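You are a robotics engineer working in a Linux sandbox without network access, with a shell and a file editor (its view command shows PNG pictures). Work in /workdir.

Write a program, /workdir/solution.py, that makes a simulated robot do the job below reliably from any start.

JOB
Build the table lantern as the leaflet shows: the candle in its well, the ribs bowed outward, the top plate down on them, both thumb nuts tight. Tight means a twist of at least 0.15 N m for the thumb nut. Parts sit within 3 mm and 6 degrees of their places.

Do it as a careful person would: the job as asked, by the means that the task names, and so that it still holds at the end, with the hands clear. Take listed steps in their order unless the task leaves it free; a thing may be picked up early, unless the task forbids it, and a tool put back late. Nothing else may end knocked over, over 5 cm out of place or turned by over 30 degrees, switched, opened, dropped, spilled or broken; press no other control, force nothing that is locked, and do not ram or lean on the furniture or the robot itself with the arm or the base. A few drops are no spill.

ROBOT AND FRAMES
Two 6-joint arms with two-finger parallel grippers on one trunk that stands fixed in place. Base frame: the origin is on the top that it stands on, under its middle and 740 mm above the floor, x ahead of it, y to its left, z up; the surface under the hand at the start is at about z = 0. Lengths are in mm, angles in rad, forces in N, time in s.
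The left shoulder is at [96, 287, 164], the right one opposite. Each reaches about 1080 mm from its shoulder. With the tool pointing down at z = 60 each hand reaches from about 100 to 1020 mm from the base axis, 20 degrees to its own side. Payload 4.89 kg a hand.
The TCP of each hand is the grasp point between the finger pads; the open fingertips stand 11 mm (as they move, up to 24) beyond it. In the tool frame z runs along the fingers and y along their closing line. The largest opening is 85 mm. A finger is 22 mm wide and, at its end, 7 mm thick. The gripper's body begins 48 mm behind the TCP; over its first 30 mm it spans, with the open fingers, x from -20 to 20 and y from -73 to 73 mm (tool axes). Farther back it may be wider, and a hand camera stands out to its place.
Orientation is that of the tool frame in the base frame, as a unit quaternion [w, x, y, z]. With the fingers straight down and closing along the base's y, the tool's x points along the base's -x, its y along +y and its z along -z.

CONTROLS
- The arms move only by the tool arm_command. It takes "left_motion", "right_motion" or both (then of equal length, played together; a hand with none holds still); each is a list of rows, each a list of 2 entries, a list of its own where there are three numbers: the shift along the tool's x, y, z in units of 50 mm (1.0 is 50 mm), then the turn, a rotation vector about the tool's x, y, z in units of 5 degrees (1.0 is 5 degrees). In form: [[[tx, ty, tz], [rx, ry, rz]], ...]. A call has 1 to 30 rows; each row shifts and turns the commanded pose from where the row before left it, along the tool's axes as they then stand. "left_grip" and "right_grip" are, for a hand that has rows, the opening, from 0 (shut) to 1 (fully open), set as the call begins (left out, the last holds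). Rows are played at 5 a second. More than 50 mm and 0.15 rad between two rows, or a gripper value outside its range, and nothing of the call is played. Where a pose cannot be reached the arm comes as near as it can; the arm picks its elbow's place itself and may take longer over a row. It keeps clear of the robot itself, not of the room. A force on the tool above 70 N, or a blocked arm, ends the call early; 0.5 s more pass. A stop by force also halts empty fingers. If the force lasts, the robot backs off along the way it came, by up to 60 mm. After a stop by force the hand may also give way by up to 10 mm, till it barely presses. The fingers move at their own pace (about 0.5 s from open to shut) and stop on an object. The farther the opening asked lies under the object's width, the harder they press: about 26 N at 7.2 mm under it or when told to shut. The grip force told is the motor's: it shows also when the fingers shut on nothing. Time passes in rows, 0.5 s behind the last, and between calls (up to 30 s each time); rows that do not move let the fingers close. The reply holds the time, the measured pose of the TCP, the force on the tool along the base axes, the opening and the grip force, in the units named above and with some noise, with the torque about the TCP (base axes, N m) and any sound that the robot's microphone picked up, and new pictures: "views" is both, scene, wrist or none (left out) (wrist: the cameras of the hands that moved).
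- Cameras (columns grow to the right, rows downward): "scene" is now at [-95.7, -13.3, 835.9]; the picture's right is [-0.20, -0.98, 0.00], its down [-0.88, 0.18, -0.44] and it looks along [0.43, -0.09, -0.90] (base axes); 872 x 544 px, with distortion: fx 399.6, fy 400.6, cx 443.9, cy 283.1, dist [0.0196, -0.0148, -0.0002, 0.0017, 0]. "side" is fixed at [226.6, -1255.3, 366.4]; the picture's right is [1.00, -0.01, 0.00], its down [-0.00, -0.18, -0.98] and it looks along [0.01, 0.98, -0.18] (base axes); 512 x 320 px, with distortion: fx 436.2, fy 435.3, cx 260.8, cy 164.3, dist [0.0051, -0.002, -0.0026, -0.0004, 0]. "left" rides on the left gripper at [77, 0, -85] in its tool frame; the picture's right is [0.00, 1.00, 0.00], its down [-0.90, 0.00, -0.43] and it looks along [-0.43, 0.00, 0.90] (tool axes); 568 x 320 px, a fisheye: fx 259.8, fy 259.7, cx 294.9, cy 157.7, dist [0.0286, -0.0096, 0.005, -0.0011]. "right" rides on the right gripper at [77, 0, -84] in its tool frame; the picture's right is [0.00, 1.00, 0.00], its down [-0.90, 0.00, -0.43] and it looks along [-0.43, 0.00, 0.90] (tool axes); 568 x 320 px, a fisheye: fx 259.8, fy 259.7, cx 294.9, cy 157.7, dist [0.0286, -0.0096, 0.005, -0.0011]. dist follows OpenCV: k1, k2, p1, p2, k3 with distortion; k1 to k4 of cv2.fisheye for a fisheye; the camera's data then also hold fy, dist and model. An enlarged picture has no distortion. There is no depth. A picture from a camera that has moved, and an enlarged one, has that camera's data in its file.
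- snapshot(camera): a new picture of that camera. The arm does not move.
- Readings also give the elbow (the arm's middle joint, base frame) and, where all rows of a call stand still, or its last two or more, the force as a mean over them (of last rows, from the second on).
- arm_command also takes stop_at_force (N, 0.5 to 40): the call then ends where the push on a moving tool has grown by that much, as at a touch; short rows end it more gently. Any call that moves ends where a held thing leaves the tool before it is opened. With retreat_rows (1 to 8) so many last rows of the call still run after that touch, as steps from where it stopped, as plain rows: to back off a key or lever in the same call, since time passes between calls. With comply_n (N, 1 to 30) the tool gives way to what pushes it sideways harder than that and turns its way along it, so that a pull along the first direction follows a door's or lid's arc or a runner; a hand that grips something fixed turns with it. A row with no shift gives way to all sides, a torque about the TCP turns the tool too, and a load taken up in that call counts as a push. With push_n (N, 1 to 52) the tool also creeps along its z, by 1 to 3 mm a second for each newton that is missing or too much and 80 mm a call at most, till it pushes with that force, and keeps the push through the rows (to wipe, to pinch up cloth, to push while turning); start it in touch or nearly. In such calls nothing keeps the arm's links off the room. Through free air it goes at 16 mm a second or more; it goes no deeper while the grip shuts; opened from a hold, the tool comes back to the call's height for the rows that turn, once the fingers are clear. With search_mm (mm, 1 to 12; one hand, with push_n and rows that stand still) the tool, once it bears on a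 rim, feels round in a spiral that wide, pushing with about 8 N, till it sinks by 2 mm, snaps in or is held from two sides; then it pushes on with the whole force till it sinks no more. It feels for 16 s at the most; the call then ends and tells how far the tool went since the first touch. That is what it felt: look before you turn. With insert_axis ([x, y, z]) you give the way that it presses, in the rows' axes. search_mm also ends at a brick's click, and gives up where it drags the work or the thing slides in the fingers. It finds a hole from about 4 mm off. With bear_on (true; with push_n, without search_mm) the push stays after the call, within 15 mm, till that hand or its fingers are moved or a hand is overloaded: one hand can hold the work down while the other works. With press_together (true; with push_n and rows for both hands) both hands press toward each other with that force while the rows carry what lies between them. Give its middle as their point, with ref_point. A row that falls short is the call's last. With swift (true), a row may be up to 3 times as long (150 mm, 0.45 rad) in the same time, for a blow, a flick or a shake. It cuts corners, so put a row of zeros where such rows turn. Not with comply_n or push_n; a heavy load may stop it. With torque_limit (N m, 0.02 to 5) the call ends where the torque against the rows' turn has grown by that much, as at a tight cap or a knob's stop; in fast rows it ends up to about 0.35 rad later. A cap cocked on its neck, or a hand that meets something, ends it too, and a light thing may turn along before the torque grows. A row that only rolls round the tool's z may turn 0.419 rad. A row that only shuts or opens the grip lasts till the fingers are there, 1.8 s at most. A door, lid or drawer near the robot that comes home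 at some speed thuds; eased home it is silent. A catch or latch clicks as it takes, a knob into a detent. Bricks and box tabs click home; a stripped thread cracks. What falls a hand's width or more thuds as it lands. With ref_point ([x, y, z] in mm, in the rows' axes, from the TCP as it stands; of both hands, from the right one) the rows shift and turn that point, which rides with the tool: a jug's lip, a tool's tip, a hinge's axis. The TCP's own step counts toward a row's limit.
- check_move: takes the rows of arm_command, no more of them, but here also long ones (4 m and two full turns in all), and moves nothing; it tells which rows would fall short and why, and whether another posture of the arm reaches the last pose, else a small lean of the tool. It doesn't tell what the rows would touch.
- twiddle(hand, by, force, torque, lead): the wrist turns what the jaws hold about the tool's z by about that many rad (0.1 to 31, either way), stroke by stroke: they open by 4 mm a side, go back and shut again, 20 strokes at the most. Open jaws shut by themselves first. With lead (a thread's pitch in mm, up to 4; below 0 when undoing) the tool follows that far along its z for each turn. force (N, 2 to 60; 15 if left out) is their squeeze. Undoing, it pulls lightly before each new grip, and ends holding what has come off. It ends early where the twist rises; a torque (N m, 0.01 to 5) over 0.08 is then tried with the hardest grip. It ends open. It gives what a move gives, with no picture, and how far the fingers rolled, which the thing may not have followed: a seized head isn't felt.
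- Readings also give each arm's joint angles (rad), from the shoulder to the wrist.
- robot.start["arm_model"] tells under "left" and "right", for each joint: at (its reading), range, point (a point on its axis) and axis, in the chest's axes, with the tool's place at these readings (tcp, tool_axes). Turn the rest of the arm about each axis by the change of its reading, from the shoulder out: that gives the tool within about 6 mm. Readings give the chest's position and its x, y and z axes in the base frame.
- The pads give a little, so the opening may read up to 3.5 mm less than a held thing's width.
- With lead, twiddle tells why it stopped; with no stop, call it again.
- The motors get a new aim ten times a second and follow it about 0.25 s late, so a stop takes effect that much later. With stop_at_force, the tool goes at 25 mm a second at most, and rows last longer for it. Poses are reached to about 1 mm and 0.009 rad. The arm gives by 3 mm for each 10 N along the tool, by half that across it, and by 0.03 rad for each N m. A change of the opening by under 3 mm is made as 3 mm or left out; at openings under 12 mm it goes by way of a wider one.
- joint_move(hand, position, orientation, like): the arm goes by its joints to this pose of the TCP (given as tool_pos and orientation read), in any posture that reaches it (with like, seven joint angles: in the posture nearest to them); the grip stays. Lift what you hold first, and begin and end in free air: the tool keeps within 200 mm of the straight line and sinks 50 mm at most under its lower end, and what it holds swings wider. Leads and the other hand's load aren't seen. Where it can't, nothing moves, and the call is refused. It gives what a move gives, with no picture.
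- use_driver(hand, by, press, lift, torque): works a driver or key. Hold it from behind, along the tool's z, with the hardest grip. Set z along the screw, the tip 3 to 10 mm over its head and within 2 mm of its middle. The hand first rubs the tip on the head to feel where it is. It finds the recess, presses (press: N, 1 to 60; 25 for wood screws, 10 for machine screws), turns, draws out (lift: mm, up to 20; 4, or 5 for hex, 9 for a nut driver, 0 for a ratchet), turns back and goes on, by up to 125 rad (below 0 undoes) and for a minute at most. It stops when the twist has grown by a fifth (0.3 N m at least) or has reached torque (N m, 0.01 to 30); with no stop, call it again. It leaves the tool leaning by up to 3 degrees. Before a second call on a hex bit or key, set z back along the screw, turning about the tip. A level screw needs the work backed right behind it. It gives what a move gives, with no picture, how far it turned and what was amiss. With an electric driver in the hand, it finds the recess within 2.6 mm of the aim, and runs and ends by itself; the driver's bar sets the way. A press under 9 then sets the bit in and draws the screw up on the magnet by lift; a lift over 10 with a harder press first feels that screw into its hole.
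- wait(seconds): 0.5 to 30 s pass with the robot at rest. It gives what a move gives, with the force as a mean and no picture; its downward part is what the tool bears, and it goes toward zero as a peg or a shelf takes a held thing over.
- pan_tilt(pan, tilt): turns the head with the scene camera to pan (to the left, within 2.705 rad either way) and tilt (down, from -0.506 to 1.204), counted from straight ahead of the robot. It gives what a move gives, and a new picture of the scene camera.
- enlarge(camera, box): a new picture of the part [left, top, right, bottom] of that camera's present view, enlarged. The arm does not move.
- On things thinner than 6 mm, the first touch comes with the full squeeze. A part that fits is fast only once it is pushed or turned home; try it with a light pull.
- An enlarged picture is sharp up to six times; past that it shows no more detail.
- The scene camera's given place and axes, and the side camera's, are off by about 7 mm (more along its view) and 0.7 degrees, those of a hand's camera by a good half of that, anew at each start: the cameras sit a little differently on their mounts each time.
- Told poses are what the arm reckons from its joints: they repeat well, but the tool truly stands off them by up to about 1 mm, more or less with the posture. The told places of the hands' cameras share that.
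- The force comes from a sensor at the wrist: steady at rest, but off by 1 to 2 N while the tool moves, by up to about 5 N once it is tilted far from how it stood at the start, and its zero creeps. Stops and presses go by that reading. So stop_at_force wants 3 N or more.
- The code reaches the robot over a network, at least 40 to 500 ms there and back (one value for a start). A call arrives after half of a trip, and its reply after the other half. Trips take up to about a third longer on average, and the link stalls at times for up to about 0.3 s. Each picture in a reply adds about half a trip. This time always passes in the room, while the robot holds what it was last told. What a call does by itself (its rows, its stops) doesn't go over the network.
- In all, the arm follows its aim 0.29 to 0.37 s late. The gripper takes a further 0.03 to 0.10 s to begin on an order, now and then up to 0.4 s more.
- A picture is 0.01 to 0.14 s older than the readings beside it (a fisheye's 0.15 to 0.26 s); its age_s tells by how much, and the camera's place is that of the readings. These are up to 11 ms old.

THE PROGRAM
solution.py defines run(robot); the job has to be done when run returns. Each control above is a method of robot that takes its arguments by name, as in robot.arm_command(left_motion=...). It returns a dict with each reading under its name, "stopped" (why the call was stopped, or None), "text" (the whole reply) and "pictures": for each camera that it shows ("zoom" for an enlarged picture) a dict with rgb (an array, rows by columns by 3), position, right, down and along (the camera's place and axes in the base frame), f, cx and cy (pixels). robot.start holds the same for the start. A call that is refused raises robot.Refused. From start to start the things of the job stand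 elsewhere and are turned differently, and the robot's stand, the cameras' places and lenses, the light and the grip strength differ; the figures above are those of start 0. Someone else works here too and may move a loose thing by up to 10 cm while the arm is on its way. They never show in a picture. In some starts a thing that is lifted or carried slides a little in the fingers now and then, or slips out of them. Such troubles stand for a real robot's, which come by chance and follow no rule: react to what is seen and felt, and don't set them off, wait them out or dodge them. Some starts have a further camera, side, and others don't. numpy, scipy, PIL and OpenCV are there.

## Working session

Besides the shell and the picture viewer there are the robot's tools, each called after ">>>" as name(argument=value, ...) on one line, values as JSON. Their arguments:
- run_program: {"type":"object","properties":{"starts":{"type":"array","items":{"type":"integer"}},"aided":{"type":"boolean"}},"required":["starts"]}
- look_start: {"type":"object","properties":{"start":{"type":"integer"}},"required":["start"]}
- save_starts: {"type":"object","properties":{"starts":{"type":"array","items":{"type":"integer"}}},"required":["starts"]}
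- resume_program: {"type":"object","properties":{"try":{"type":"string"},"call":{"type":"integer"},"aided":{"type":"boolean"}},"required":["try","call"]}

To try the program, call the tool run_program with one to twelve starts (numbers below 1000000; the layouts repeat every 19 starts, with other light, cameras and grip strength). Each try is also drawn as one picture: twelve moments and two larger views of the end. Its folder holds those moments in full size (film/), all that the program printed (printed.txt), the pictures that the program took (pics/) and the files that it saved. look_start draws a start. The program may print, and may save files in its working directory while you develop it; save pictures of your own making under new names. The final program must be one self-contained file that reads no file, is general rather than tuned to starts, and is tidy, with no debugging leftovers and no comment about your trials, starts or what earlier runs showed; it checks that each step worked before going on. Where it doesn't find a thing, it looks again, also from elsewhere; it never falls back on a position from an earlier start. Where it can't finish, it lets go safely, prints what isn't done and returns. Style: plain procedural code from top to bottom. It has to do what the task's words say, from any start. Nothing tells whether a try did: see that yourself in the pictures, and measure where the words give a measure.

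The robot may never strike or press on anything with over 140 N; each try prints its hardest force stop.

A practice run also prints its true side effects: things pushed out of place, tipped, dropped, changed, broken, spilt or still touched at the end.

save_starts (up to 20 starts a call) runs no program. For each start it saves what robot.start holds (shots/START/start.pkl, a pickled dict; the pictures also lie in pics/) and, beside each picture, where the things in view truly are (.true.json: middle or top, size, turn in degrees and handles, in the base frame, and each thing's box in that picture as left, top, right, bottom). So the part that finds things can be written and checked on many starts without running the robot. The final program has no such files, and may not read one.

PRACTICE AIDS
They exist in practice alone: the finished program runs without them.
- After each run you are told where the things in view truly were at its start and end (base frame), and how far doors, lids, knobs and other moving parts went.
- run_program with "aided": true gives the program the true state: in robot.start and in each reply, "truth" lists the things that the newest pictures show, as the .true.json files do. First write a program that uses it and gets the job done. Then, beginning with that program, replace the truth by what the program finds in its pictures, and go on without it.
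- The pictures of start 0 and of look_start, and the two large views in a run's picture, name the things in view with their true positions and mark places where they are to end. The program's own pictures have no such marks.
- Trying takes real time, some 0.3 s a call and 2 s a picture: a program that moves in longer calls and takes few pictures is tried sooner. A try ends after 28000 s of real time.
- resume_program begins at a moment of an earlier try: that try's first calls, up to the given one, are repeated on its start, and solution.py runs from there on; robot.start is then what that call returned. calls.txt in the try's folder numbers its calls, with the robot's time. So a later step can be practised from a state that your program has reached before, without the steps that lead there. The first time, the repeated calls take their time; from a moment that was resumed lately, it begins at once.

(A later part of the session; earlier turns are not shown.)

```bash
cd /workdir && cat src/p3_see.py
```

```text
# ---------------------------------------------------------------- pictures

def camera_pose(picture):
    pose = shift(*picture['position'])
    pose[:3, :3] = Rotation.from_matrix(np.c_[picture['right'], picture['down'], picture['along']]).as_matrix()
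    return pose


def present_view(hand):
    """The hand camera as it stands now, without a picture."""
    tool = tool_pose(hand)
    bodies = [arm_balls(side, joints_now(side)) for side in HANDS]
    bodies = np.vstack(bodies + [room['fixed']['mast']])
    bodies = bodies[np.linalg.norm(bodies[:, :3] - (tool @ arms[hand]['mount'])[:3, 3], axis=1) > bodies[:, 3] + 150]
    return dict(arms[hand]['lens'], hand=hand, tool=tool, width=arms[hand]['width'], bodies=bodies)


def as_view(picture, hand):
    """A hand camera's picture. Its axes tell the tool's orientation more finely than the readings do."""
    view = dict(present_view(hand), model=None, fy=picture['f'])
    view.update(picture)
    view['tool'][:3, :3] = camera_pose(picture)[:3, :3] @ arms[hand]['told mount'][:3, :3].T
    return view


def snapshot(robot, hand):
    return as_view(robot.snapshot(camera=hand)['pictures'][hand], hand)


def close_up(robot, hand, points):
    """An enlarged picture of these points, or None if they are out of sight."""
    view = present_view(hand)
    pixels = project(view, points)
    pixels = pixels[in_picture(view, pixels)]
    if len(pixels) < len(points) / 4:
        return None
    middle = (pixels.min(0) + pixels.max(0)) / 2
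    half = max(np.ptp(pixels, axis=0).max() / 2 + 14, 40)
    box = np.clip([middle - half, middle + half], 0, view['rgb'].shape[1::-1]).astype(int)
    return as_view(robot.enlarge(camera=hand, box=box.ravel().tolist())['pictures']['zoom'], hand)


def eye_of(view):
    return view['tool'] @ arms[view['hand']]['mount']


def project(view, points, eye=None):
    """Pixel positions of points; far outside the picture for those behind the camera."""
    local = apply(inverse(eye_of(view) if eye is None else eye), points)
    flat = local[..., :2] / np.maximum(local[..., 2:], 1e-3)
    if view.get('model') == 'fisheye':
        radius = np.linalg.norm(flat, axis=-1, keepdims=True) + 1e-9
        angle = np.arctan(radius)
        flat = flat / radius * angle * np.polyval([*view['dist'][::-1], 1], angle**2)
        flat[angle[..., 0] > 1.03] = 1e3
    return flat * [view['f'], view.get('fy', view['f'])] + [view['cx'], view['cy']]


def in_picture(view, pixels, margin=2):
    return ((pixels > margin) & (pixels < np.array(view['rgb'].shape[1::-1]) - 1 - margin)).all(-1)


def hidden(view, points, balls, margin, own_boxes=14):
    """Which points lie behind the balls, or behind the first so many of the hand's own boxes."""
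    eye = eye_of(view)[:3, 3]
    length = np.linalg.norm(points - eye, axis=1)
    along = unit(points - eye) @ (balls[:, :3] - eye).T
    miss = ((balls[:, :3] - eye)**2).sum(1) - along**2
    masked = ((miss < (balls[:, 3] + margin)**2) & (along > 0) & (along < length[:, None] - balls[:, 3])).any(1)
    local = inverse(view['tool'])
    origin = apply(local, eye)
    way = apply(local, points) - origin + 1e-9
    boxes = hand_boxes(view['width'])[:own_boxes] + [[-margin] * 3, [margin] * 3]
    crossings = (boxes[:, :, None] - origin) / way
    enter, leave = crossings.min(1).max(2), crossings.max(1).min(2)
    return masked | ((enter < leave) & (enter < 1) & (leave > 0)).any(0)


def sample(image, pixels):
    pixels = np.clip(pixels, -10, 3000).astype(np.float32)
    return cv2.remap(image, pixels[..., 0], pixels[..., 1], cv2.INTER_LINEAR, borderMode=cv2.BORDER_REPLICATE)


def table_colour(view):
    """The colour that the bare table has in this picture: of the large surfaces it is the least warm."""
    grid = ground((40, 560, -560, 560), 10, 0).reshape(-1, 3)
    pixels = project(view, grid)
    colours = sample(view['rgb'], pixels[None])[0].astype(np.float32)
    colours = colours[in_picture(view, pixels) & (colours.min(1) > 60) & (np.ptp(colours, axis=1) < 0.3 * colours.max(1))]
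    if len(colours) < 20:
        return np.full(3, 140, np.float32)
    order = np.argsort(colours[:, 0] / colours[:, 2])
    return np.median(colours[order[len(order) // 8:len(order) * 5 // 8]], axis=0)


def ramp(values, low, high):
    return np.clip((values - low) / (high - low), 0, 1)


def colour_class(view, name):
    """How well each pixel fits the colour of this name, from 0 to 1."""
    if 'tones' not in view:
        rgb = cv2.GaussianBlur(view['rgb'].astype(np.float32), (0, 0), 0.6) / table_colour(view)
        red, green, blue = rgb.transpose(2, 0, 1)
        view['tones'] = (rgb.max(2), (red - blue) / (red + blue + 0.05), (green - red) / (green + red + 0.05))
    light, warm, teal = view['tones']
    return {
        'table': lambda: cv2.erode(ramp(abs(warm), 0.07, 0.04) * ramp(light, 0.3, 0.4) * ramp(light, 1.35, 1.2)
                                   * ramp(cv2.morphologyEx(light, cv2.MORPH_GRADIENT, np.ones((3, 3))), 0.14, 0.08), np.ones((5, 5))),
        'wood': lambda: ramp(warm, 0.12, 0.2) * ramp(light, 0.6, 0.85),
        'brass': lambda: np.maximum(ramp(warm, 0.3, 0.45) * ramp(light, 0.2, 0.35),   # or its glare, when seen square on
                                    ramp(np.maximum(light, view['rgb'][..., 1] / 150), 1.5, 1.65) * ramp(teal, -0.05, -0.03)),
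        'wax': lambda: ramp(warm + 0.025 * ramp(light, 1.15, 1.3), 0.05, 0.09) * ramp(warm, 0.32, 0.24) * ramp(light, 0.6, 0.9),
        'teal': lambda: ramp(teal, 0.08, 0.2),
        'rib': lambda: np.maximum(ramp(teal, 0.08, 0.2), ramp(light, 0.55, 0.38)),
    }[name]()


def in_sight(view, points):
    return in_picture(view, project(view, points)) & ~hidden(view, points, view['bodies'], 2)


def share_of(views, name, points):
    """How much of a colour the views show at these points; 1 if none of them is in sight."""
    values = np.concatenate([sample(colour_class(view, name), project(view, points[None]))[0, in_sight(view, points)] for view in views])
    return values.mean() if len(values) else 1.0


def ground(area, cell, z):
    """A level grid over area = (x low, x high, y low, y high); rows run along x."""
    x, y = np.meshgrid(np.arange(area[0], area[1], cell), np.arange(area[2], area[3], cell), indexing='ij')
    return np.dstack([x, y, np.full(x.shape, z)]).astype(float)


def clear_of(view, balls):
    """A picture that is 0 where the balls show, and 1 elsewhere."""
    mask = np.ones(view['rgb'].shape[:2], np.float32)
    radii = 1.1 * view['f'] * balls[:, 3] / np.linalg.norm(balls[:, :3] - eye_of(view)[:3, 3], axis=1)
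    for (column, row), radius in zip(project(view, balls[:, :3]).clip(-9999, 9999), radii):
        cv2.circle(mask, (round(column), round(row)), round(radius + 1), 0, -1)
    return mask


def leaflets(lowest):
    """The leaflets from this height up, as ample balls: their drawings must not be taken for parts."""
    balls = np.vstack([NO_BALLS] + [sheet for key, sheet in room['fixed'].items() if key.startswith('leaflet')])
    return balls[balls[:, 2] > lowest] + [0, 0, 0, 8]


def from_above(views, name, area, cell, levels, balls=NO_BALLS):
    """Each view's colour class laid on the levels, and the weight that it deserves there: none where the balls show."""
    index = ((ground(area, cell, 0)[..., 1::-1] - [area[2], area[0]]) / 12).astype(np.float32)
    for view in views:
        image, layers = np.dstack([colour_class(view, name), clear_of(view, balls)]), []
        for z in levels:
            coarse = ground(np.add(area, [0, 12, 0, 12]), 12, z)
            pixels = project(view, coarse)
            shown = in_picture(view, pixels)
            shown[shown] = ~hidden(view, coarse[shown], view['bodies'], 3)
            steep = np.maximum(unit(eye_of(view)[:3, 3] - coarse)[..., 2], 0)
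            fine = sample(np.dstack([pixels, shown, steep**3]).astype(np.float32), index)
            layers.append(sample(image, fine[..., :2]))
            layers[-1][..., 1] *= (fine[..., 2] > 0.9) * fine[..., 3]
        yield np.moveaxis(layers, -1, 0)


def consensus(views, name, area, cell, levels, balls, doubt=0.0):
    """From -1 (all views say no) over 0 (unseen) to 1 (all views say yes). The doubt counts as a view that says no."""
    votes, total = -doubt, doubt + 0.01
    for values, weights in from_above(views, name, area, cell, levels, balls):
        votes, total = votes + (2 * values - 1) * weights, total + weights
    return votes / total


# ---------------------------------------------------------------- measuring a part by its edges

def nudge(six):
    return shift(*six[:3]) @ turn(*six[3:])


def find_edges(view, eye, edges, pose, balls, reach):
    """Searches across the edges that should show. Returns their points (in the part's frame), the pixels where
    they were found, the direction across each, pixels per mm there, and whether the find is a clear one."""
    towards = unit(apply(inverse(pose), eye[:3, 3]) - edges[:, :3])
    edges = edges[((edges[:, 6:9] * towards).sum(1) > 0.03) & ((edges[:, 9:12] * towards).sum(1) <= 0.03)]
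    points = apply(pose, edges[:, :3])
    shown = in_picture(view, project(view, points, eye), 4) & ~hidden(view, points, balls, 0.7, own_boxes=8)
    edges, points = edges[shown], points[shown]
    if len(edges) == 0:
        return None
    pixels = project(view, points, eye)
    along = unit(project(view, points + 0.1 * edges[:, 3:6] @ pose[:3, :3].T, eye) - pixels)
    outward = along[:, ::-1] * [-1, 1]
    scale = view['f'] / np.linalg.norm(points - eye[:3, 3], axis=1)
    span = max(2.5, reach * np.median(scale))
    steps = np.arange(-span - 0.5, span + 1, 0.5)
    line = pixels[:, None] + steps[:, None] * outward[:, None]
    image = cv2.GaussianBlur(view['rgb'].astype(np.float32), (0, 0), 0.7 + 0.15 * np.median(scale))
    fall = -2 * np.gradient(np.mean([sample(image, line + k * along[:, None]) for k in (-2, 0, 2)], axis=0), axis=1)
    colour = edges[:, None, 12:]
    strength = np.where(colour.any(2), (fall * colour).sum(2), 0.6 * np.linalg.norm(fall, axis=2))
    peaks = (strength[:, 1:-1] >= strength[:, :-2]) & (strength[:, 1:-1] > strength[:, 2:])
    best = (peaks * np.sqrt(strength[:, 1:-1].clip(0)) * np.exp(-0.5 * (steps[1:-1] / span)**2)).argmax(1)
    before, at, after = (strength[np.arange(len(edges)), best + k] for k in range(3))
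    offset = steps[best + 1] + 0.25 * np.clip((after - before) / (2 * at - before - after + 1e-6), -1, 1)
    clear = peaks[np.arange(len(edges)), best] & (at > 1.5)
    return edges[:, :3], pixels + offset[:, None] * outward, outward, scale, clear


def fit_edges(views, kind, guess, slack, reach, balls=NO_BALLS, pivot=np.eye(4), mount_slack=None):
    """The pose near the guess at which the part's edges lie on those in the pictures, the share of its edges that do,
    and how far the camera's mount is off. The slacks say how far each may shift and turn, the part about the pivot."""
    slack = np.r_[slack, np.zeros(6) if mount_slack is None else mount_slack]
    free = np.flatnonzero(slack)
    change = np.zeros(12)

    def moved(change):
        return guess @ pivot @ nudge(change[:6]) @ inverse(pivot)

    def misses(change):
        pose, mount = moved(change), nudge(change[6:])
        return np.concatenate([((project(view, apply(pose, points), eye_of(view) @ mount) - pixels) * outward).sum(1) / scale
                               for view, (points, pixels, outward, scale, _) in finds])

    for window in (reach, reach, reach * 0.6, reach * 0.35, 0.9, 0.6):
        own = placed(moved(change), BALLS.get(kind, balls[:0])) - [0, 0, 0, 1.2]
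        finds = [(view, find_edges(view, eye_of(view) @ nudge(change[6:]), EDGES[kind], moved(change), np.vstack([balls, own]), window))
                 for view in views]
        finds = [(view, found) for view, found in finds if found is not None]
        if not finds:
            return guess, 0.0, np.eye(4)
        clear = np.concatenate([found[4] for _, found in finds])
        miss = misses(change)
        slopes = np.array([(misses(change + 1e-3 * slack[k] * np.eye(12)[k]) - miss) * 1e3 for k in free]).T
        step = np.zeros(len(free))
        for tolerance in window * np.array([1, 0.6, 0.4, 0.3, 0.2, 0.2]):
            weights = clear / (1 + ((miss + slopes @ step) / tolerance)**2)**2 / (0.3 + 0.2 * window)**2
            weighted = slopes.T * weights
            step = -np.linalg.solve(weighted @ slopes + np.eye(len(free)), weighted @ miss + change[free] / slack[free])
        change[free] += step * slack[free]
    scales = np.concatenate([found[3] for _, found in finds])
    share = (clear & (abs(misses(change)) < np.maximum(0.3, 0.6 / scales))).sum() / max(len(clear), 40)
    return moved(change), share, nudge(change[6:])


# ---------------------------------------------------------------- finding parts on the table

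TABLE = (-40, 800, -660, 800)


def patch(inside, size, cell=2.0):
    """The points of a square of this half size for which inside(x, y) holds."""
    points = ground((-size, size + 1, -size, size + 1), cell, 0).reshape(-1, 3)
    return points[inside(points[:, 0], points[:, 1])]


def hexagon_radius(x, y):
    return np.max([abs(x * np.cos(a) + y * np.sin(a)) for a in np.radians([30, 90, 150])], axis=0) / np.cos(np.pi / 6)


def ring(low, high, radius=np.hypot):
    return patch(lambda x, y: (radius(x, y) >= low) & (radius(x, y) <= high), high)


def rib_slice(z, low, high):
    (hollow, _, _), (bowed, _, _) = rib_line(np.array([-1, 1]), np.array([z, z]))
    return patch(lambda x, y: (np.maximum(abs(y), 2 + np.maximum(hollow - x, x - bowed)) >= low)
                 & (np.maximum(abs(y), 2 + np.maximum(hollow - x, x - bowed)) <= high), 50, 1.0)


# Per kind: the turns to try, and terms of colour class, level, points and weight.
PATTERNS = {
    'base': (np.radians(np.arange(0, 60, 5)), [('wood', 18, ring(60, 80, hexagon_radius), 0.4), ('wood', 18, ring(0, 40), 0.2),
                                               ('wood', 18, ring(84, 96, hexagon_radius), -0.4)]),
    'top': (np.radians(np.arange(0, 60, 5)), [('wood', 6, ring(56, 74, hexagon_radius), 0.4), ('wood', 6, ring(0, 18), -0.2),
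                                              ('wood', 6, ring(78, 90, hexagon_radius), -0.4)]),
    'nut': ([0], [('brass', 12, ring(4, 11), 0.5), ('brass', 12, ring(19, 26), -0.3), ('brass', 12, ring(15, 19), -0.2)]),
    'candle': ([0], [('wax', 47, ring(8, 18), 0.4), ('wax', 47, ring(24, 40), -0.45), ('wood', 55, ring(0, 3), 0.15)]),
    'rib': (np.radians(np.arange(0, 360, 10)),
            [term for z in (60, 90, 116) for term in (('rib', z, rib_slice(z, 0, 2), 0.13), ('rib', z, rib_slice(z, 8, 16), -0.13),
                                                       ('teal', z, rib_slice(z, 0, 2), 0.05))]),
}


def best_matches(maps, terms, yaws, area, cell, count, spacing):
    """The best places and turns for a pattern, as (score, pose), at least spacing apart."""
    scores = []
    for yaw in yaws:
        score = 0
        for name, z, points, weight in terms:
            cells = np.round(apply(turn(z=yaw), points)[:, :2] / cell).astype(int)
            size = abs(cells).max()
            kernel = np.zeros((2 * size + 1, 2 * size + 1), np.float32)
            np.add.at(kernel, tuple((cells + size).T), weight / len(cells))
            score = score + cv2.filter2D(maps[name, z], -1, kernel, borderType=cv2.BORDER_CONSTANT)
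        scores.append(score)
    best, turns = np.max(scores, axis=0), np.argmax(scores, axis=0)
    grid = ground(area, cell, 0)
    matches = []
    for _ in range(count):
        where = np.unravel_index(best.argmax(), best.shape)
        matches.append((best[where], shift(*grid[where]) @ turn(z=yaws[turns[where]])))
        best[np.linalg.norm(grid - grid[where], axis=2) < spacing] = -1
    return matches


def table_round(point=(0, 0), reach=2000):
    """The area of the table within this reach of a point."""
    return (max(point[0] - reach, TABLE[0]), min(point[0] + reach, room['walls'][0]),
            max(point[1] - reach, TABLE[2]), min(point[1] + reach, room['walls'][1]))


def spot(views, kind, count, height):
    """Where parts of this kind most likely stand, at this height: (score, pose), the best first."""
    yaws, terms = PATTERNS[kind]
    maps = {(name, z): consensus(views, name, table_round(), 2.5, [height + z], leaflets(0))[0] for name, z, _, _ in terms}
    matches = best_matches(maps, terms, yaws, table_round(), 2.5, count, 80 if kind in ('base', 'top') else 28)
    return [(score, above(pose, height)) for score, pose in matches]


def map_room(views):
    """Takes the walls to stand where the bare table ends, and finds the leaflets that lean in front of them."""
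    room['fixed'] = {key: balls for key, balls in room['fixed'].items() if not key.startswith('leaflet')}
    maps, weights = np.hstack(list(from_above(views, 'table', TABLE, 4, [0])))
    bare = (maps * (weights > 0.05)).max(0).astype(np.float32)
    grid = ground(TABLE, 4, 0)
    for axis in (0, 1):
        beyond = np.moveaxis(grid, axis, 0)[:, 0, axis] > room['walls'][axis]
        room['walls'][axis] += 4 * np.cumprod((bare > 0.5).sum(1 - axis)[beyond] > 35).sum()
    terms = [('table', 0, patch(lambda x, y: (x > 0) & (x < 90) & (abs(y) < 214), 214, 4), -0.5),
             ('table', 0, patch(lambda x, y: (x < 0) & (x > -25) & (abs(y) < 214), 214, 4), 0.35),
             ('table', 0, patch(lambda x, y: (x > 0) & (x < 30) & (abs(y) > 214), 240, 4), 0.15)]
    seen = (weights.max(0) > 0.05) & (grid[..., :2] < room['walls'] - 10).all(2)
    matches = best_matches({('table', 0): (2 * bare - 1) * seen}, terms, np.radians(np.arange(-30, 31, 2)), TABLE, 4, 7, 300)
    sheet = np.vstack([beads([18, y, 8], [160, y, 256], 14, 20) for y in np.linspace(-202, 202, 22)])
    sides = [beads([x, y, 8], [160, y, 256], 14, 20) for y in (-202, 202) for x in (80, 140, 200)]
    for index, (score, pose) in enumerate(matches):
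        at_wall = pose[0, 3] > max(room['walls'][0] - 360, matches[0][1][0, 3] - 100)
        if at_wall and score > (0.38 if share_of(views, 'table', apply(pose, sheet[:, :3])) < 0.17 else 0.65):
            room['fixed'][f'leaflet {index}'] = placed(pose, np.vstack([sheet, *sides]))


# ---------------------------------------------------------------- finding a part however it lies

def rib_points(across, aside):
    return np.vstack([rib_line(side * across, np.linspace(3 + 4 * side, RIB_HEIGHT - 4 + 3 * side, 14).clip(2)) + [0, side * aside, 0]
                      for side in (-1, 1)])


# Per kind: terms of colour class, points of the part that have it (or points round it that do not), and weight.
TRAITS = {
    'rib': [('rib', rib_points(0.8, 0), 0.65), ('teal', rib_points(0.8, 0), 0.3), ('wood', rectangle(9, 2, 3 - TENON), 0.05),
            ('rib', rib_points(1.35, 0), -0.2), ('rib', rib_points(0, 8), -0.2)],
    'candle': [('wax', np.vstack([polygon(17, 10, z) for z in (2, 24, 46)]), 0.8), ('wood', polygon(1, 3, 58), 0.2),
               ('wax', np.vstack([polygon(25, 10, z) for z in (10, 40)]), -0.4)],
    'nut': [('brass', np.vstack([polygon(11.5, 8, 7), polygon(11.5, 8, 14), polygon(6, 4, 1)]), 1.0), ('brass', polygon(17, 12, 10), -0.5)],
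    'top': [('wood', rim(polygon(72, 6, 3), 0, 20)[:, :3], 0.85), ('rib', beads([0, -26, 44], [0, 26, 44], 0, 9)[:, :3], 0.15),
            ('wood', rim(polygon(82, 6, 3), 0, 20)[:, :3], -0.4)],
}


def sift(views, name, area, cell, height):
    """Climbs from many random poses to those at which a part best matches the colours in the pictures, lies low
    and keeps out of other things. Returns the scores and the poses, the best first."""
    kind, levels = things[name]['kind'], np.arange(0, height, 2 * cell)
    grid = np.array([ground(area, cell, z) for z in levels])
    balls = np.vstack([screens(name)] + [rack for key, rack in room['fixed'].items() if key.startswith('rack')])
    distance, nearest = cKDTree(balls[:, :3]).query(grid, distance_upper_bound=10)
    taken = distance < np.append(balls[:, 3], 0)[nearest]
    ignored = np.vstack([screens(name, 'base', 'top'), leaflets(30)])
    fields = {colour: np.where(taken, -1, consensus(views, colour, area, cell, levels, ignored, 0.35))
              for colour in {colour for colour, _, _ in TRAITS[kind]}}
    body, count = placed(shift(*-MIDDLE[kind]), BALLS[kind][::3]), 2400

    def rate(places, turns):
        """Lifts the poses out of the table, and scores them."""
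        lowest = (places[:, 2:] + turns[:, 2] @ body[:, :3].T - body[:, 3]).min(1)
        places[:, 2] -= np.minimum(lowest, 0)
        scores = -np.maximum(lowest, 0)**0.5 / 60
        for colour, points, weight in TRAITS[kind]:
            cells = ((points - MIDDLE[kind]) @ turns.transpose(0, 2, 1) + places[:, None] - grid[0, 0, 0]) / [cell, cell, 2 * cell]
            scores += weight * ndimage.map_coordinates(fields[colour], cells.T[[2, 0, 1]], order=1, cval=-1).mean(0)
        return scores

    odds = np.exp(sum(8 * max(weight, 0) * fields[colour] for colour, _, weight in TRAITS[kind]) - grid[..., 2] / 80).ravel()
    places = grid.reshape(-1, 3)[dice.choice(len(odds), count, p=odds / odds.sum())]
    turns = Rotation.from_quat(dice.normal(size=(count, 4))).as_matrix()
    for _ in range(7):
        scores = rate(places, turns)
        for step in np.geomspace(1, 0.02, 40):
            steps = step * dice.random((count, 1)) * dice.normal(size=(count, 6))
            tried = places + steps[:, :3] * SIZE[kind] / 2, turns @ Rotation.from_rotvec(steps[:, 3:]).as_matrix()
            new = rate(*tried)
            better = new > scores
            places[better], turns[better], scores[better] = tried[0][better], tried[1][better], new[better]
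        order = np.argsort(-scores)
        scores, places, turns = scores[order], places[order], turns[order]
        # The worse half starts again from the best poses, spun about their axis and perhaps turned end for end.
        half, parents = count // 2, dice.choice(distinct(places, SIZE[kind] / 8, 20), count // 2)
        spins = Rotation.from_euler('ZX', np.c_[dice.uniform(0, 7, half), np.pi * dice.integers(2, size=half)])
        places[half:], turns[half:] = places[parents], turns[parents] @ spins.as_matrix()
    poses = np.tile(np.eye(4), (half, 1, 1))
    poses[:, :3, :3], poses[:, :3, 3] = turns[:half], places[:half] - turns[:half] @ MIDDLE[kind]
    return scores[:half], poses


def distinct(features, spacing, count):
    """Indices of the first so many rows that lie at least spacing apart."""
    chosen, left = [], np.arange(len(features))
    while len(chosen) < count and len(left):
        chosen.append(left[0])
        left = left[np.linalg.norm(features[left] - features[left[0]], axis=1) > spacing]
    return chosen
```

```bash
cd /workdir && cat src/p4_look.py
```

```text
# ---------------------------------------------------------------- looking round

LIKELY = {'base': 1.0, 'top': 1.3, 'rib': 1.0, 'candle': 1.4, 'nut': 1.4}   # a find's pattern score plus twice its edge share
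SURE = {'base': 0.45, 'top': 0.45, 'rib': 0.4, 'candle': 0.4, 'nut': 0.5}   # the share of edges that confirms it from close by
LOOKOUTS = [(300, 300), (300, -300), (130, 230), (480, 330), (300, 480), (170, 0), (450, -330), (420, 0), (150, -250)]


def get_ready(robot):
    """Learns the arms and cameras from the first readings, and lifts both hands."""
    note(robot.start)
    for hand in HANDS:
        picture = robot.start['pictures'][hand]
        mount = inverse(tool_pose(hand)) @ camera_pose(picture)
        arms[hand] = arm_shape(robot.start, hand)
        arms[hand].update({'aim': tool_pose(hand), 'width': 85.0, 'load': None, 'mishaps': 0, 'lens': picture,
                           'mount': mount, 'told mount': mount})
    balls = np.vstack([arm_balls(hand, joints_now(hand)) for hand in HANDS])
    room['walls'] = np.maximum((balls[:, :2] + balls[:, 3:]).max(0) - 10, [570, 530])
    room['floor'] = 200.0
    room['fixed'] = {'mast': np.vstack([beads([-10, 0, 0], [-10, 0, 50], 72, 30), beads([-20, 0, 70], [-110, 0, 840], 45, 30)])}
    for hand in HANDS:
        aim = arms[hand]['aim']
        slide(robot, hand, shift(z=max(380 - aim[2, 3], 0)) @ aim, **{hand + '_grip': 1.0})


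def viewpoint(point, height, yaw, aside):
    """The tool's pose, fingers down at this height, from which its camera sees the point well clear of the fingers."""
    depth = height + 85 - point[2]
    return shift(point[0], point[1], height) @ turn(z=yaw) @ shift(77 - 0.38 * depth, aside * depth) @ DOWN


def look_over(robot, point, height, earlier=()):
    """Takes a hand, an empty one if it can, to where it sees the point from above,
    and from another side than the earlier views did. Returns that hand, or None."""
    poses = np.array([viewpoint(point, height + more, yaw, aside) for more in (0, 70) for yaw in ALL_ROUND for aside in (0, 0.5, -0.5)])
    seen = unit(np.array([point - UP] + [eye_of(view)[:3, 3] for view in earlier]) - point)
    options = []
    for hand in HANDS:
        eyes, balls = (poses @ arms[hand]['mount'])[:, :3, 3], obstacles(hand)
        ways = unit(eyes - point)
        fresh = cdist(ways, seen).min(1).clip(0, 0.55)
        blocked = (link_gap(eyes, point + 40 * ways, balls[None, :, :3]) < balls[:, 3]).any(1)
        spare = rooms_at(hand, poses, arms[hand]['width'], load=load_balls(hand))
        merits = (np.minimum(spare, 30) / 10 + 30 * fresh + 40 * ways[:, 2] - 8 * blocked + dice.random(len(poses))
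                  - effort(hand, poses) - poses[:, 2, 3] / 30 - 20 * bool(arms[hand]['load']))
        options += [(merits[index], hand, poses[index]) for index in np.flatnonzero((spare > 5) & (fresh > 0.15))]
    for _, hand, pose in sorted(options, key=lambda option: -option[0])[:8]:
        routes = plan(hand, pose)
        if routes:
            drive(robot, routes)
            return hand
    return None


def first_looks(robot):
    """Pictures ahead and back from where the hands stand, to find the walls and the leaflets."""
    views = [snapshot(robot, hand) for hand in HANDS]
    map_room(views)
    for hand in HANDS:
        for roll in (2.7, -2.7, 2.0, -2.0, 1.4, -1.4):
            routes = plan(hand, posture(hand, [*joints_now(hand)[:5], roll])[0][0], alone=True)
            if routes:
                drive(robot, routes)
                views.append(snapshot(robot, hand))
                break
    map_room(views)
    return views


def confirm(views, kind, pose):
    """Fits a standing part to the pictures that show it best. Returns its pose and the share of edges that fit."""
    points = apply(pose, BALLS[kind][::3, :3])
    ways = np.array([eye_of(view)[:3, 3] - pose[:3, 3] for view in views])
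    glare = (kind == 'nut') & (unit(ways)[:, 2] > 0.95)
    merits = np.array([in_sight(view, points).mean() for view in views]) / np.linalg.norm(ways, axis=1) / (1 + 3 * glare)
    best = [views[index] for index in np.argsort(-merits)[:4] if merits[index] > 0]
    pivot, fits = shift(12 * (kind == 'rib')), []
    for yaw in (0, 0.25, -0.25) if kind == 'rib' else (0,):
        guess = pose @ pivot @ turn(z=yaw) @ inverse(pivot)
        fits.append(fit_edges(best, kind, guess, [4, 4, 0, 0, 0, 0.15 * (kind != 'candle')], 4, pivot=pivot)[:2])
        if fits[-1][1] > 0.5:
            break
    pose, share = max(fits, key=lambda fit: fit[1])
    return (with_handle(views, pose) if kind == 'top' else pose), share


def search(robot, kind, count, views, height=0.0):
    """Poses of so many parts of this kind that stand at this height, from these pictures and as many more, from elsewhere,
    as it takes. The more of the table has been seen, the less clearly the best finds have to show."""
    for looks, lookout in enumerate([*LOOKOUTS, None]):
        finds = [(score, *confirm(views, kind, pose)) for score, pose in spot(views, kind, 2 * count + 1, height)]
        merits = np.array([score + 2 * share for score, _, share in finds])
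        best = np.argsort(-merits)[:count]
        if merits[best[-1]] > LIKELY[kind] * (1 - looks / 70):
            return [finds[index][1] for index in best]
        hand = lookout and look_over(robot, (*lookout, 0), 330)
        if hand:
            views.append(snapshot(robot, hand))
    raise Trouble(f'cannot find every {kind}')


def points_of(kind, pose):
    return apply(pose, EDGES[kind][:, :3])


def calibrate(robot, hand, views):
    """Finds how the camera truly sits on the hand, and the base's pose, from looks at it from several sides."""
    base = things['base']['pose']
    first = 1 if joints_now(hand)[5] < 0 else -1
    spots = [shift(base[0, 3] + x, base[1, 3] + y, z) @ DOWN
             for z in (260, 310, 360) for x, y in ((0, 0), (60, 0), (0, -60), (0, 60), (100, -80), (100, 80))]
    close = {0: [], 90: []}
    for roll, aside in ((-2.4, 0), (-0.8, 0), (0.8, 0), (2.4, 0), (2.4, 90)):
        poses = [posture(hand, [*joints[:5], first * roll])[0][0] @ shift(y=way * aside)
                 for joints in joints_for(hand, spots) for way in (-1, 1)]
        pose = next((pose for pose in poses if rooms_at(hand, pose, 85)[0] > 5), None)
        if pose is not None:
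            go(robot, hand, pose)
            close[aside] += filter(None, [close_up(robot, hand, points_of('base', base))])
            views.append(snapshot(robot, hand))
    if len(close[0]) < 3:
        raise Trouble(f'the {hand} hand cannot look at the base')
    mount, both = arms[hand]['mount'], close[0] + close[90]
    # The look from aside tells how the camera is turned about the tool's axis; the rest is truer without it.
    for chosen, reach, yaw_slack in ((both, 10, 0.2), (both, 2, 0.2), (close[0], 1.5, 0), (close[0], 1, 0)):
        base, share, error = fit_edges(chosen, 'base', base, [20, 20, 0.3, 0.01, 0.01, yaw_slack], reach,
                                       mount_slack=[4, 4, 4, 0.01, 0.01, 0.01])
        base = above(level(base), -base[2, 3])
        arms[hand]['mount'] = arms[hand]['mount'] @ error
    if share < 0.6:
        arms[hand]['mount'] = mount
        raise Trouble(f'the base does not show clearly to the {hand} hand')
    things['base']['pose'] = with_rods(both, base)


def with_rods(views, base):
    """The base's pose, turned so that its x axis runs through the rods."""
    poses = [base @ turn(z=k * np.pi / 3) for k in range(3)]
    return max(poses, key=lambda pose: fit_edges(views, 'rods', pose, [0.1, 0.1, 0, 0.001, 0.001, 0], 0.6)[1])


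def with_handle(views, top):
    """The top plate's pose, turned so that its y axis runs along the handle."""
    handle = beads([0, -26, 42], [0, 26, 42], 0, 3)[:, :3]
    return max((top @ turn(z=k * np.pi / 3) for k in range(3)), key=lambda pose: share_of(views, 'rib', apply(pose, handle)))


def survey(robot, whim):
    """Finds the room's bounds and every part, and calibrates both hand cameras."""
    things.clear()
    views = first_looks(robot)
    if whim:
        views += look_round(robot, dice.uniform([200, -200, 0], [400, 300, 0]), 330)
    things['base'] = dict(kind='base', pose=search(robot, 'base', 1, views)[0], seat=np.eye(4))
    for hand in HANDS[::-1]:
        calibrate(robot, hand, views)
    map_room(views)
    for kind in ('top', 'rib', 'candle', 'nut'):
        for index, pose in enumerate(search(robot, kind, PARTS[kind], views, BASE_TOP * (kind == 'rib'))):
            things[f'{kind} {index + 1}' if PARTS[kind] > 1 else kind] = dict(kind=kind, pose=pose)
            if kind == 'rib':
                room['fixed'][f'rack {index + 1}'] = placed(pose, BALLS['rack'])
    room['floor'] = 0.0
    return True


# ---------------------------------------------------------------- looking closely

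def screens(*names):
    """The parts, other than these, that may be in the way of a look."""
    return np.vstack([placed(thing['pose'], SCREENS[thing['kind']]) for name, thing in things.items() if name not in names])


def measure(robot, hand, name, slack, reach, pivot=np.eye(4)):
    """Fits a part to a close-up of where it should be. Returns its pose and whether it is surely there."""
    kind, guess = things[name]['kind'], things[name]['pose']
    view = close_up(robot, hand, points_of(kind, guess))
    if view is None:
        return guess, False
    guesses = [guess @ turn(z=k * np.pi / 18) for k in range(3 if kind == 'nut' else 1)]
    pose, share, _ = max((fit_edges([view], kind, pose, slack, reach, screens(name), pivot) for pose in guesses), key=lambda fit: fit[1])
    if share < 0.65:
        again = fit_edges([view], kind, pose, slack, 2 * reach, screens(name), pivot)
        pose, share = again[:2] if again[1] > share + 0.1 else (pose, share)
    return nearest_turn(pose, kind, guess), share > SURE[kind]


def examine(robot, hand, name):
    """Brings the pose of a part up to date, and makes sure that it is still where it was."""
    thing = things[name]
    kind, before = thing['kind'], thing['pose']
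    pivot = inverse(before) @ shift(*apply(before, MIDDLE[kind] * [1, 1, 0]))
    spin = 0 if kind == 'candle' and standing(before) else 0.1
    pose, sure = measure(robot, hand, name, [5, 5, 0.5, 0.003, 0.003, spin], 4, pivot)
    thing['lost'] = not sure
    if sure:
        thing['pose'] = level(pose) if before[2, 2] > 0.9999 else pose
    distance, angle = apart(thing['pose'], before)
    if 'seat' in thing:
        carry_along(name)
    if not sure or distance > 8 or angle > 0.3:
        raise Trouble(f'the {name} is not where it was')


def carry_along(name):
    """Puts all parts of the lantern where they are by the pose of this one."""
    base = things[name]['pose'] @ inverse(things[name]['seat'])
    for thing in things.values():
        if 'seat' in thing:
            thing['pose'] = base @ thing['seat']


def examine_lantern(robot, hand):
    examine(robot, hand, 'top' if 'seat' in things['top'] else 'base')


def holds(hand):
    arm = arms[hand]
    return abs(readings[hand + '_width'] - grip_width(things[arm['load']]['kind'], inverse(arm['hold']))) < 4


def check_load(robot, hand):
    """Makes sure that the hand still holds its part, and measures how the part sits in the fingers,
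    in which it may have slid. Returns the tool's pose as the picture tells it."""
    arm = arms[hand]
    name = arm['load']
    kind = things[name]['kind']
    if not holds(hand):
        raise Trouble(f'the {name} is not in the fingers')
    guess = tool_pose(hand) @ arm['hold']
    view = close_up(robot, hand, np.vstack([points_of(kind, guess), points_of(kind, above(guess, -15))]))
    guess = view['tool'] @ arm['hold']
    pivot = inverse(arm['hold']) @ shift(z=8)

    def fit(pose, slack, reach):
        return fit_edges([view], kind, pose, slack, reach, screens(name), pivot)[:2]

    pose, share = fit(guess, [0.4, 0.4, 0.6, 0.01, 0.006, 0.01], 1.5)
    if share < 0.85:
        ample = [2, 0.5, 2, 0.01, 0.03, 0.01]
        slid = max((fit(above(guess, -drop), ample, 2) for drop in np.arange(-30, 46, 3)), key=lambda found: found[1])
        for _ in range(3):
            slid = fit(slid[0], ample, 2)
        if slid[1] > share + 0.05:
            pose, share = slid
    if share < SURE[kind]:
        raise Trouble(f'cannot see how the {name} sits in the fingers')
    arm['hold'] = inverse(view['tool']) @ pose
    things[name]['pose'] = pose
    return view['tool']


# ---------------------------------------------------------------- finding a part again

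def look_round(robot, point, height, size=None):
    """Pictures of a point from three sides; close-ups, if the size of the thing there is given."""
    views = []
    for _ in range(3):
        hand = look_over(robot, point, height, views)
        if hand:
            views += filter(None, [close_up(robot, hand, point + polygon(size, 8)) if size else snapshot(robot, hand)])
    return views


def make_out(views, name, rough):
    """The pose of a part that lies anyhow near this rough one, from close-ups, and the share of its edges that fit."""
    kind = things[name]['kind']
    point, pivot, reach = apply(rough, MIDDLE[kind]), shift(*MIDDLE[kind]), SIZE[kind] + 25
    _, poses = sift(views, name, table_round(point, reach), reach / 50, point[2] + reach)
    features = np.c_[(poses @ pivot)[:, :3, 3], 12 * poses[:, :3, 2], 12 * poses[:, :3, 0] * (kind in ('rib', 'top'))]
    guesses = [rough, *poses[distinct(features, 6, 6)]]
    if kind == 'rib':
        guesses += [guess @ shift(z=RIB_HEIGHT) @ turn(x=np.pi) for guess in guesses[:3]]
    elif kind == 'nut':
        guesses += [shift(*features[0, :3]) @ turn(x=flip) @ inverse(pivot) for flip in (0, np.pi)]
    fits = []
    for pose in guesses:
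        for reach in (4, 2):
            pose, share, _ = fit_edges(views, kind, pose, [3, 3, 3, 0.1, 0.1, 0.1], reach, screens(name), pivot)
        merit = share
        if kind == 'rib':   # its ends are much alike: the foot tells, and it is more likely to be at the bottom
            merit += fit_edges(views, 'foot', pose, [0.1, 0.1, 0.1, 0, 0, 0], 0.7, screens(name))[1] / 4 + pose[2, 2] / 10
        fits.append((merit, share, pose))
    _, share, pose = max(fits, key=lambda fit: fit[0])
    return at_rest(kind, pose), share


def at_rest(kind, pose):
    """A pose, put right where the part is nearly upright, or nearly on the table."""
    tilt, middle = np.cross(pose[:3, 2], UP) * np.sign(pose[2, 2]), apply(pose, MIDDLE[kind])
    if np.linalg.norm(tilt) < (0.25 if kind == 'nut' else 0.05):
        pose = shift(*middle) @ turn(*tilt) @ shift(*-middle) @ pose
    elif kind == 'candle':
        pose = pose @ turn(z=np.arctan2(pose[2, 1], pose[2, 0]))
    lowest = (placed(pose, BALLS[kind]) @ [0, 0, 1, -1]).min()
    return above(pose, -lowest) if lowest < 2 else pose


def find_part(robot, name):
    """The pose of a part that has been dropped or moved. Looks round where it was, and then farther afield."""
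    kind, last = things[name]['kind'], things[name]['pose'][:3, 3] * [1, 1, 0]
    views, tried = look_round(robot, last, 300), []
    lookouts = sorted(LOOKOUTS, key=lambda lookout: np.hypot(*(lookout - last[:2])))
    for reach, more, least in ((SIZE[kind] + 70, [], 0.3), (280, [], -0.1), (400, lookouts[:3], -0.1), (2000, lookouts[3:], -0.1)):
        views += [snapshot(robot, hand) for hand in (look_over(robot, (*lookout, 0), 330) for lookout in more) if hand]
        scores, poses = sift(views, name, table_round(last, reach), 3 if reach < 500 else 4, 190)
        points = (poses @ shift(*MIDDLE[kind]))[scores > max(scores[0] - 0.3, least), :3, 3]
        for index in distinct(points, SIZE[kind] + 15, 3):
            if all(np.linalg.norm(points[index] - other) > 15 for other in tried):
                tried.append(points[index])
                close = look_round(robot, points[index], 220 + points[index, 2] / 2, SIZE[kind] + 12)
                pose, share = make_out(close, name, poses[index]) if len(close) > 1 else (None, 0)
                if share > SURE[kind]:
                    return pose
    raise Trouble(f'cannot find the {name}')


def find_again(robot, name):
    """Finds a part that is not where it was; an installed one stands for the whole lantern."""
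    thing = things[name]
    kind, last = thing['kind'], thing['pose']
    if 'seat' in thing:
        pose = search(robot, kind, 1, look_round(robot, last[:3, 3], 330), last[2, 3])[0]
        if kind == 'base':
            pose = with_rods(look_round(robot, above(pose, 80)[:3, 3], 280, 90), pose)
        thing['pose'] = nearest_turn(pose, kind, last)
        carry_along(name)
    else:
        thing['pose'] = find_part(robot, name)
        balls = placed(thing['pose'], BALLS[kind])
        room['walls'] = np.maximum(room['walls'], (balls[:, :2] + balls[:, 3:]).max(0))
    thing['lost'] = False
```

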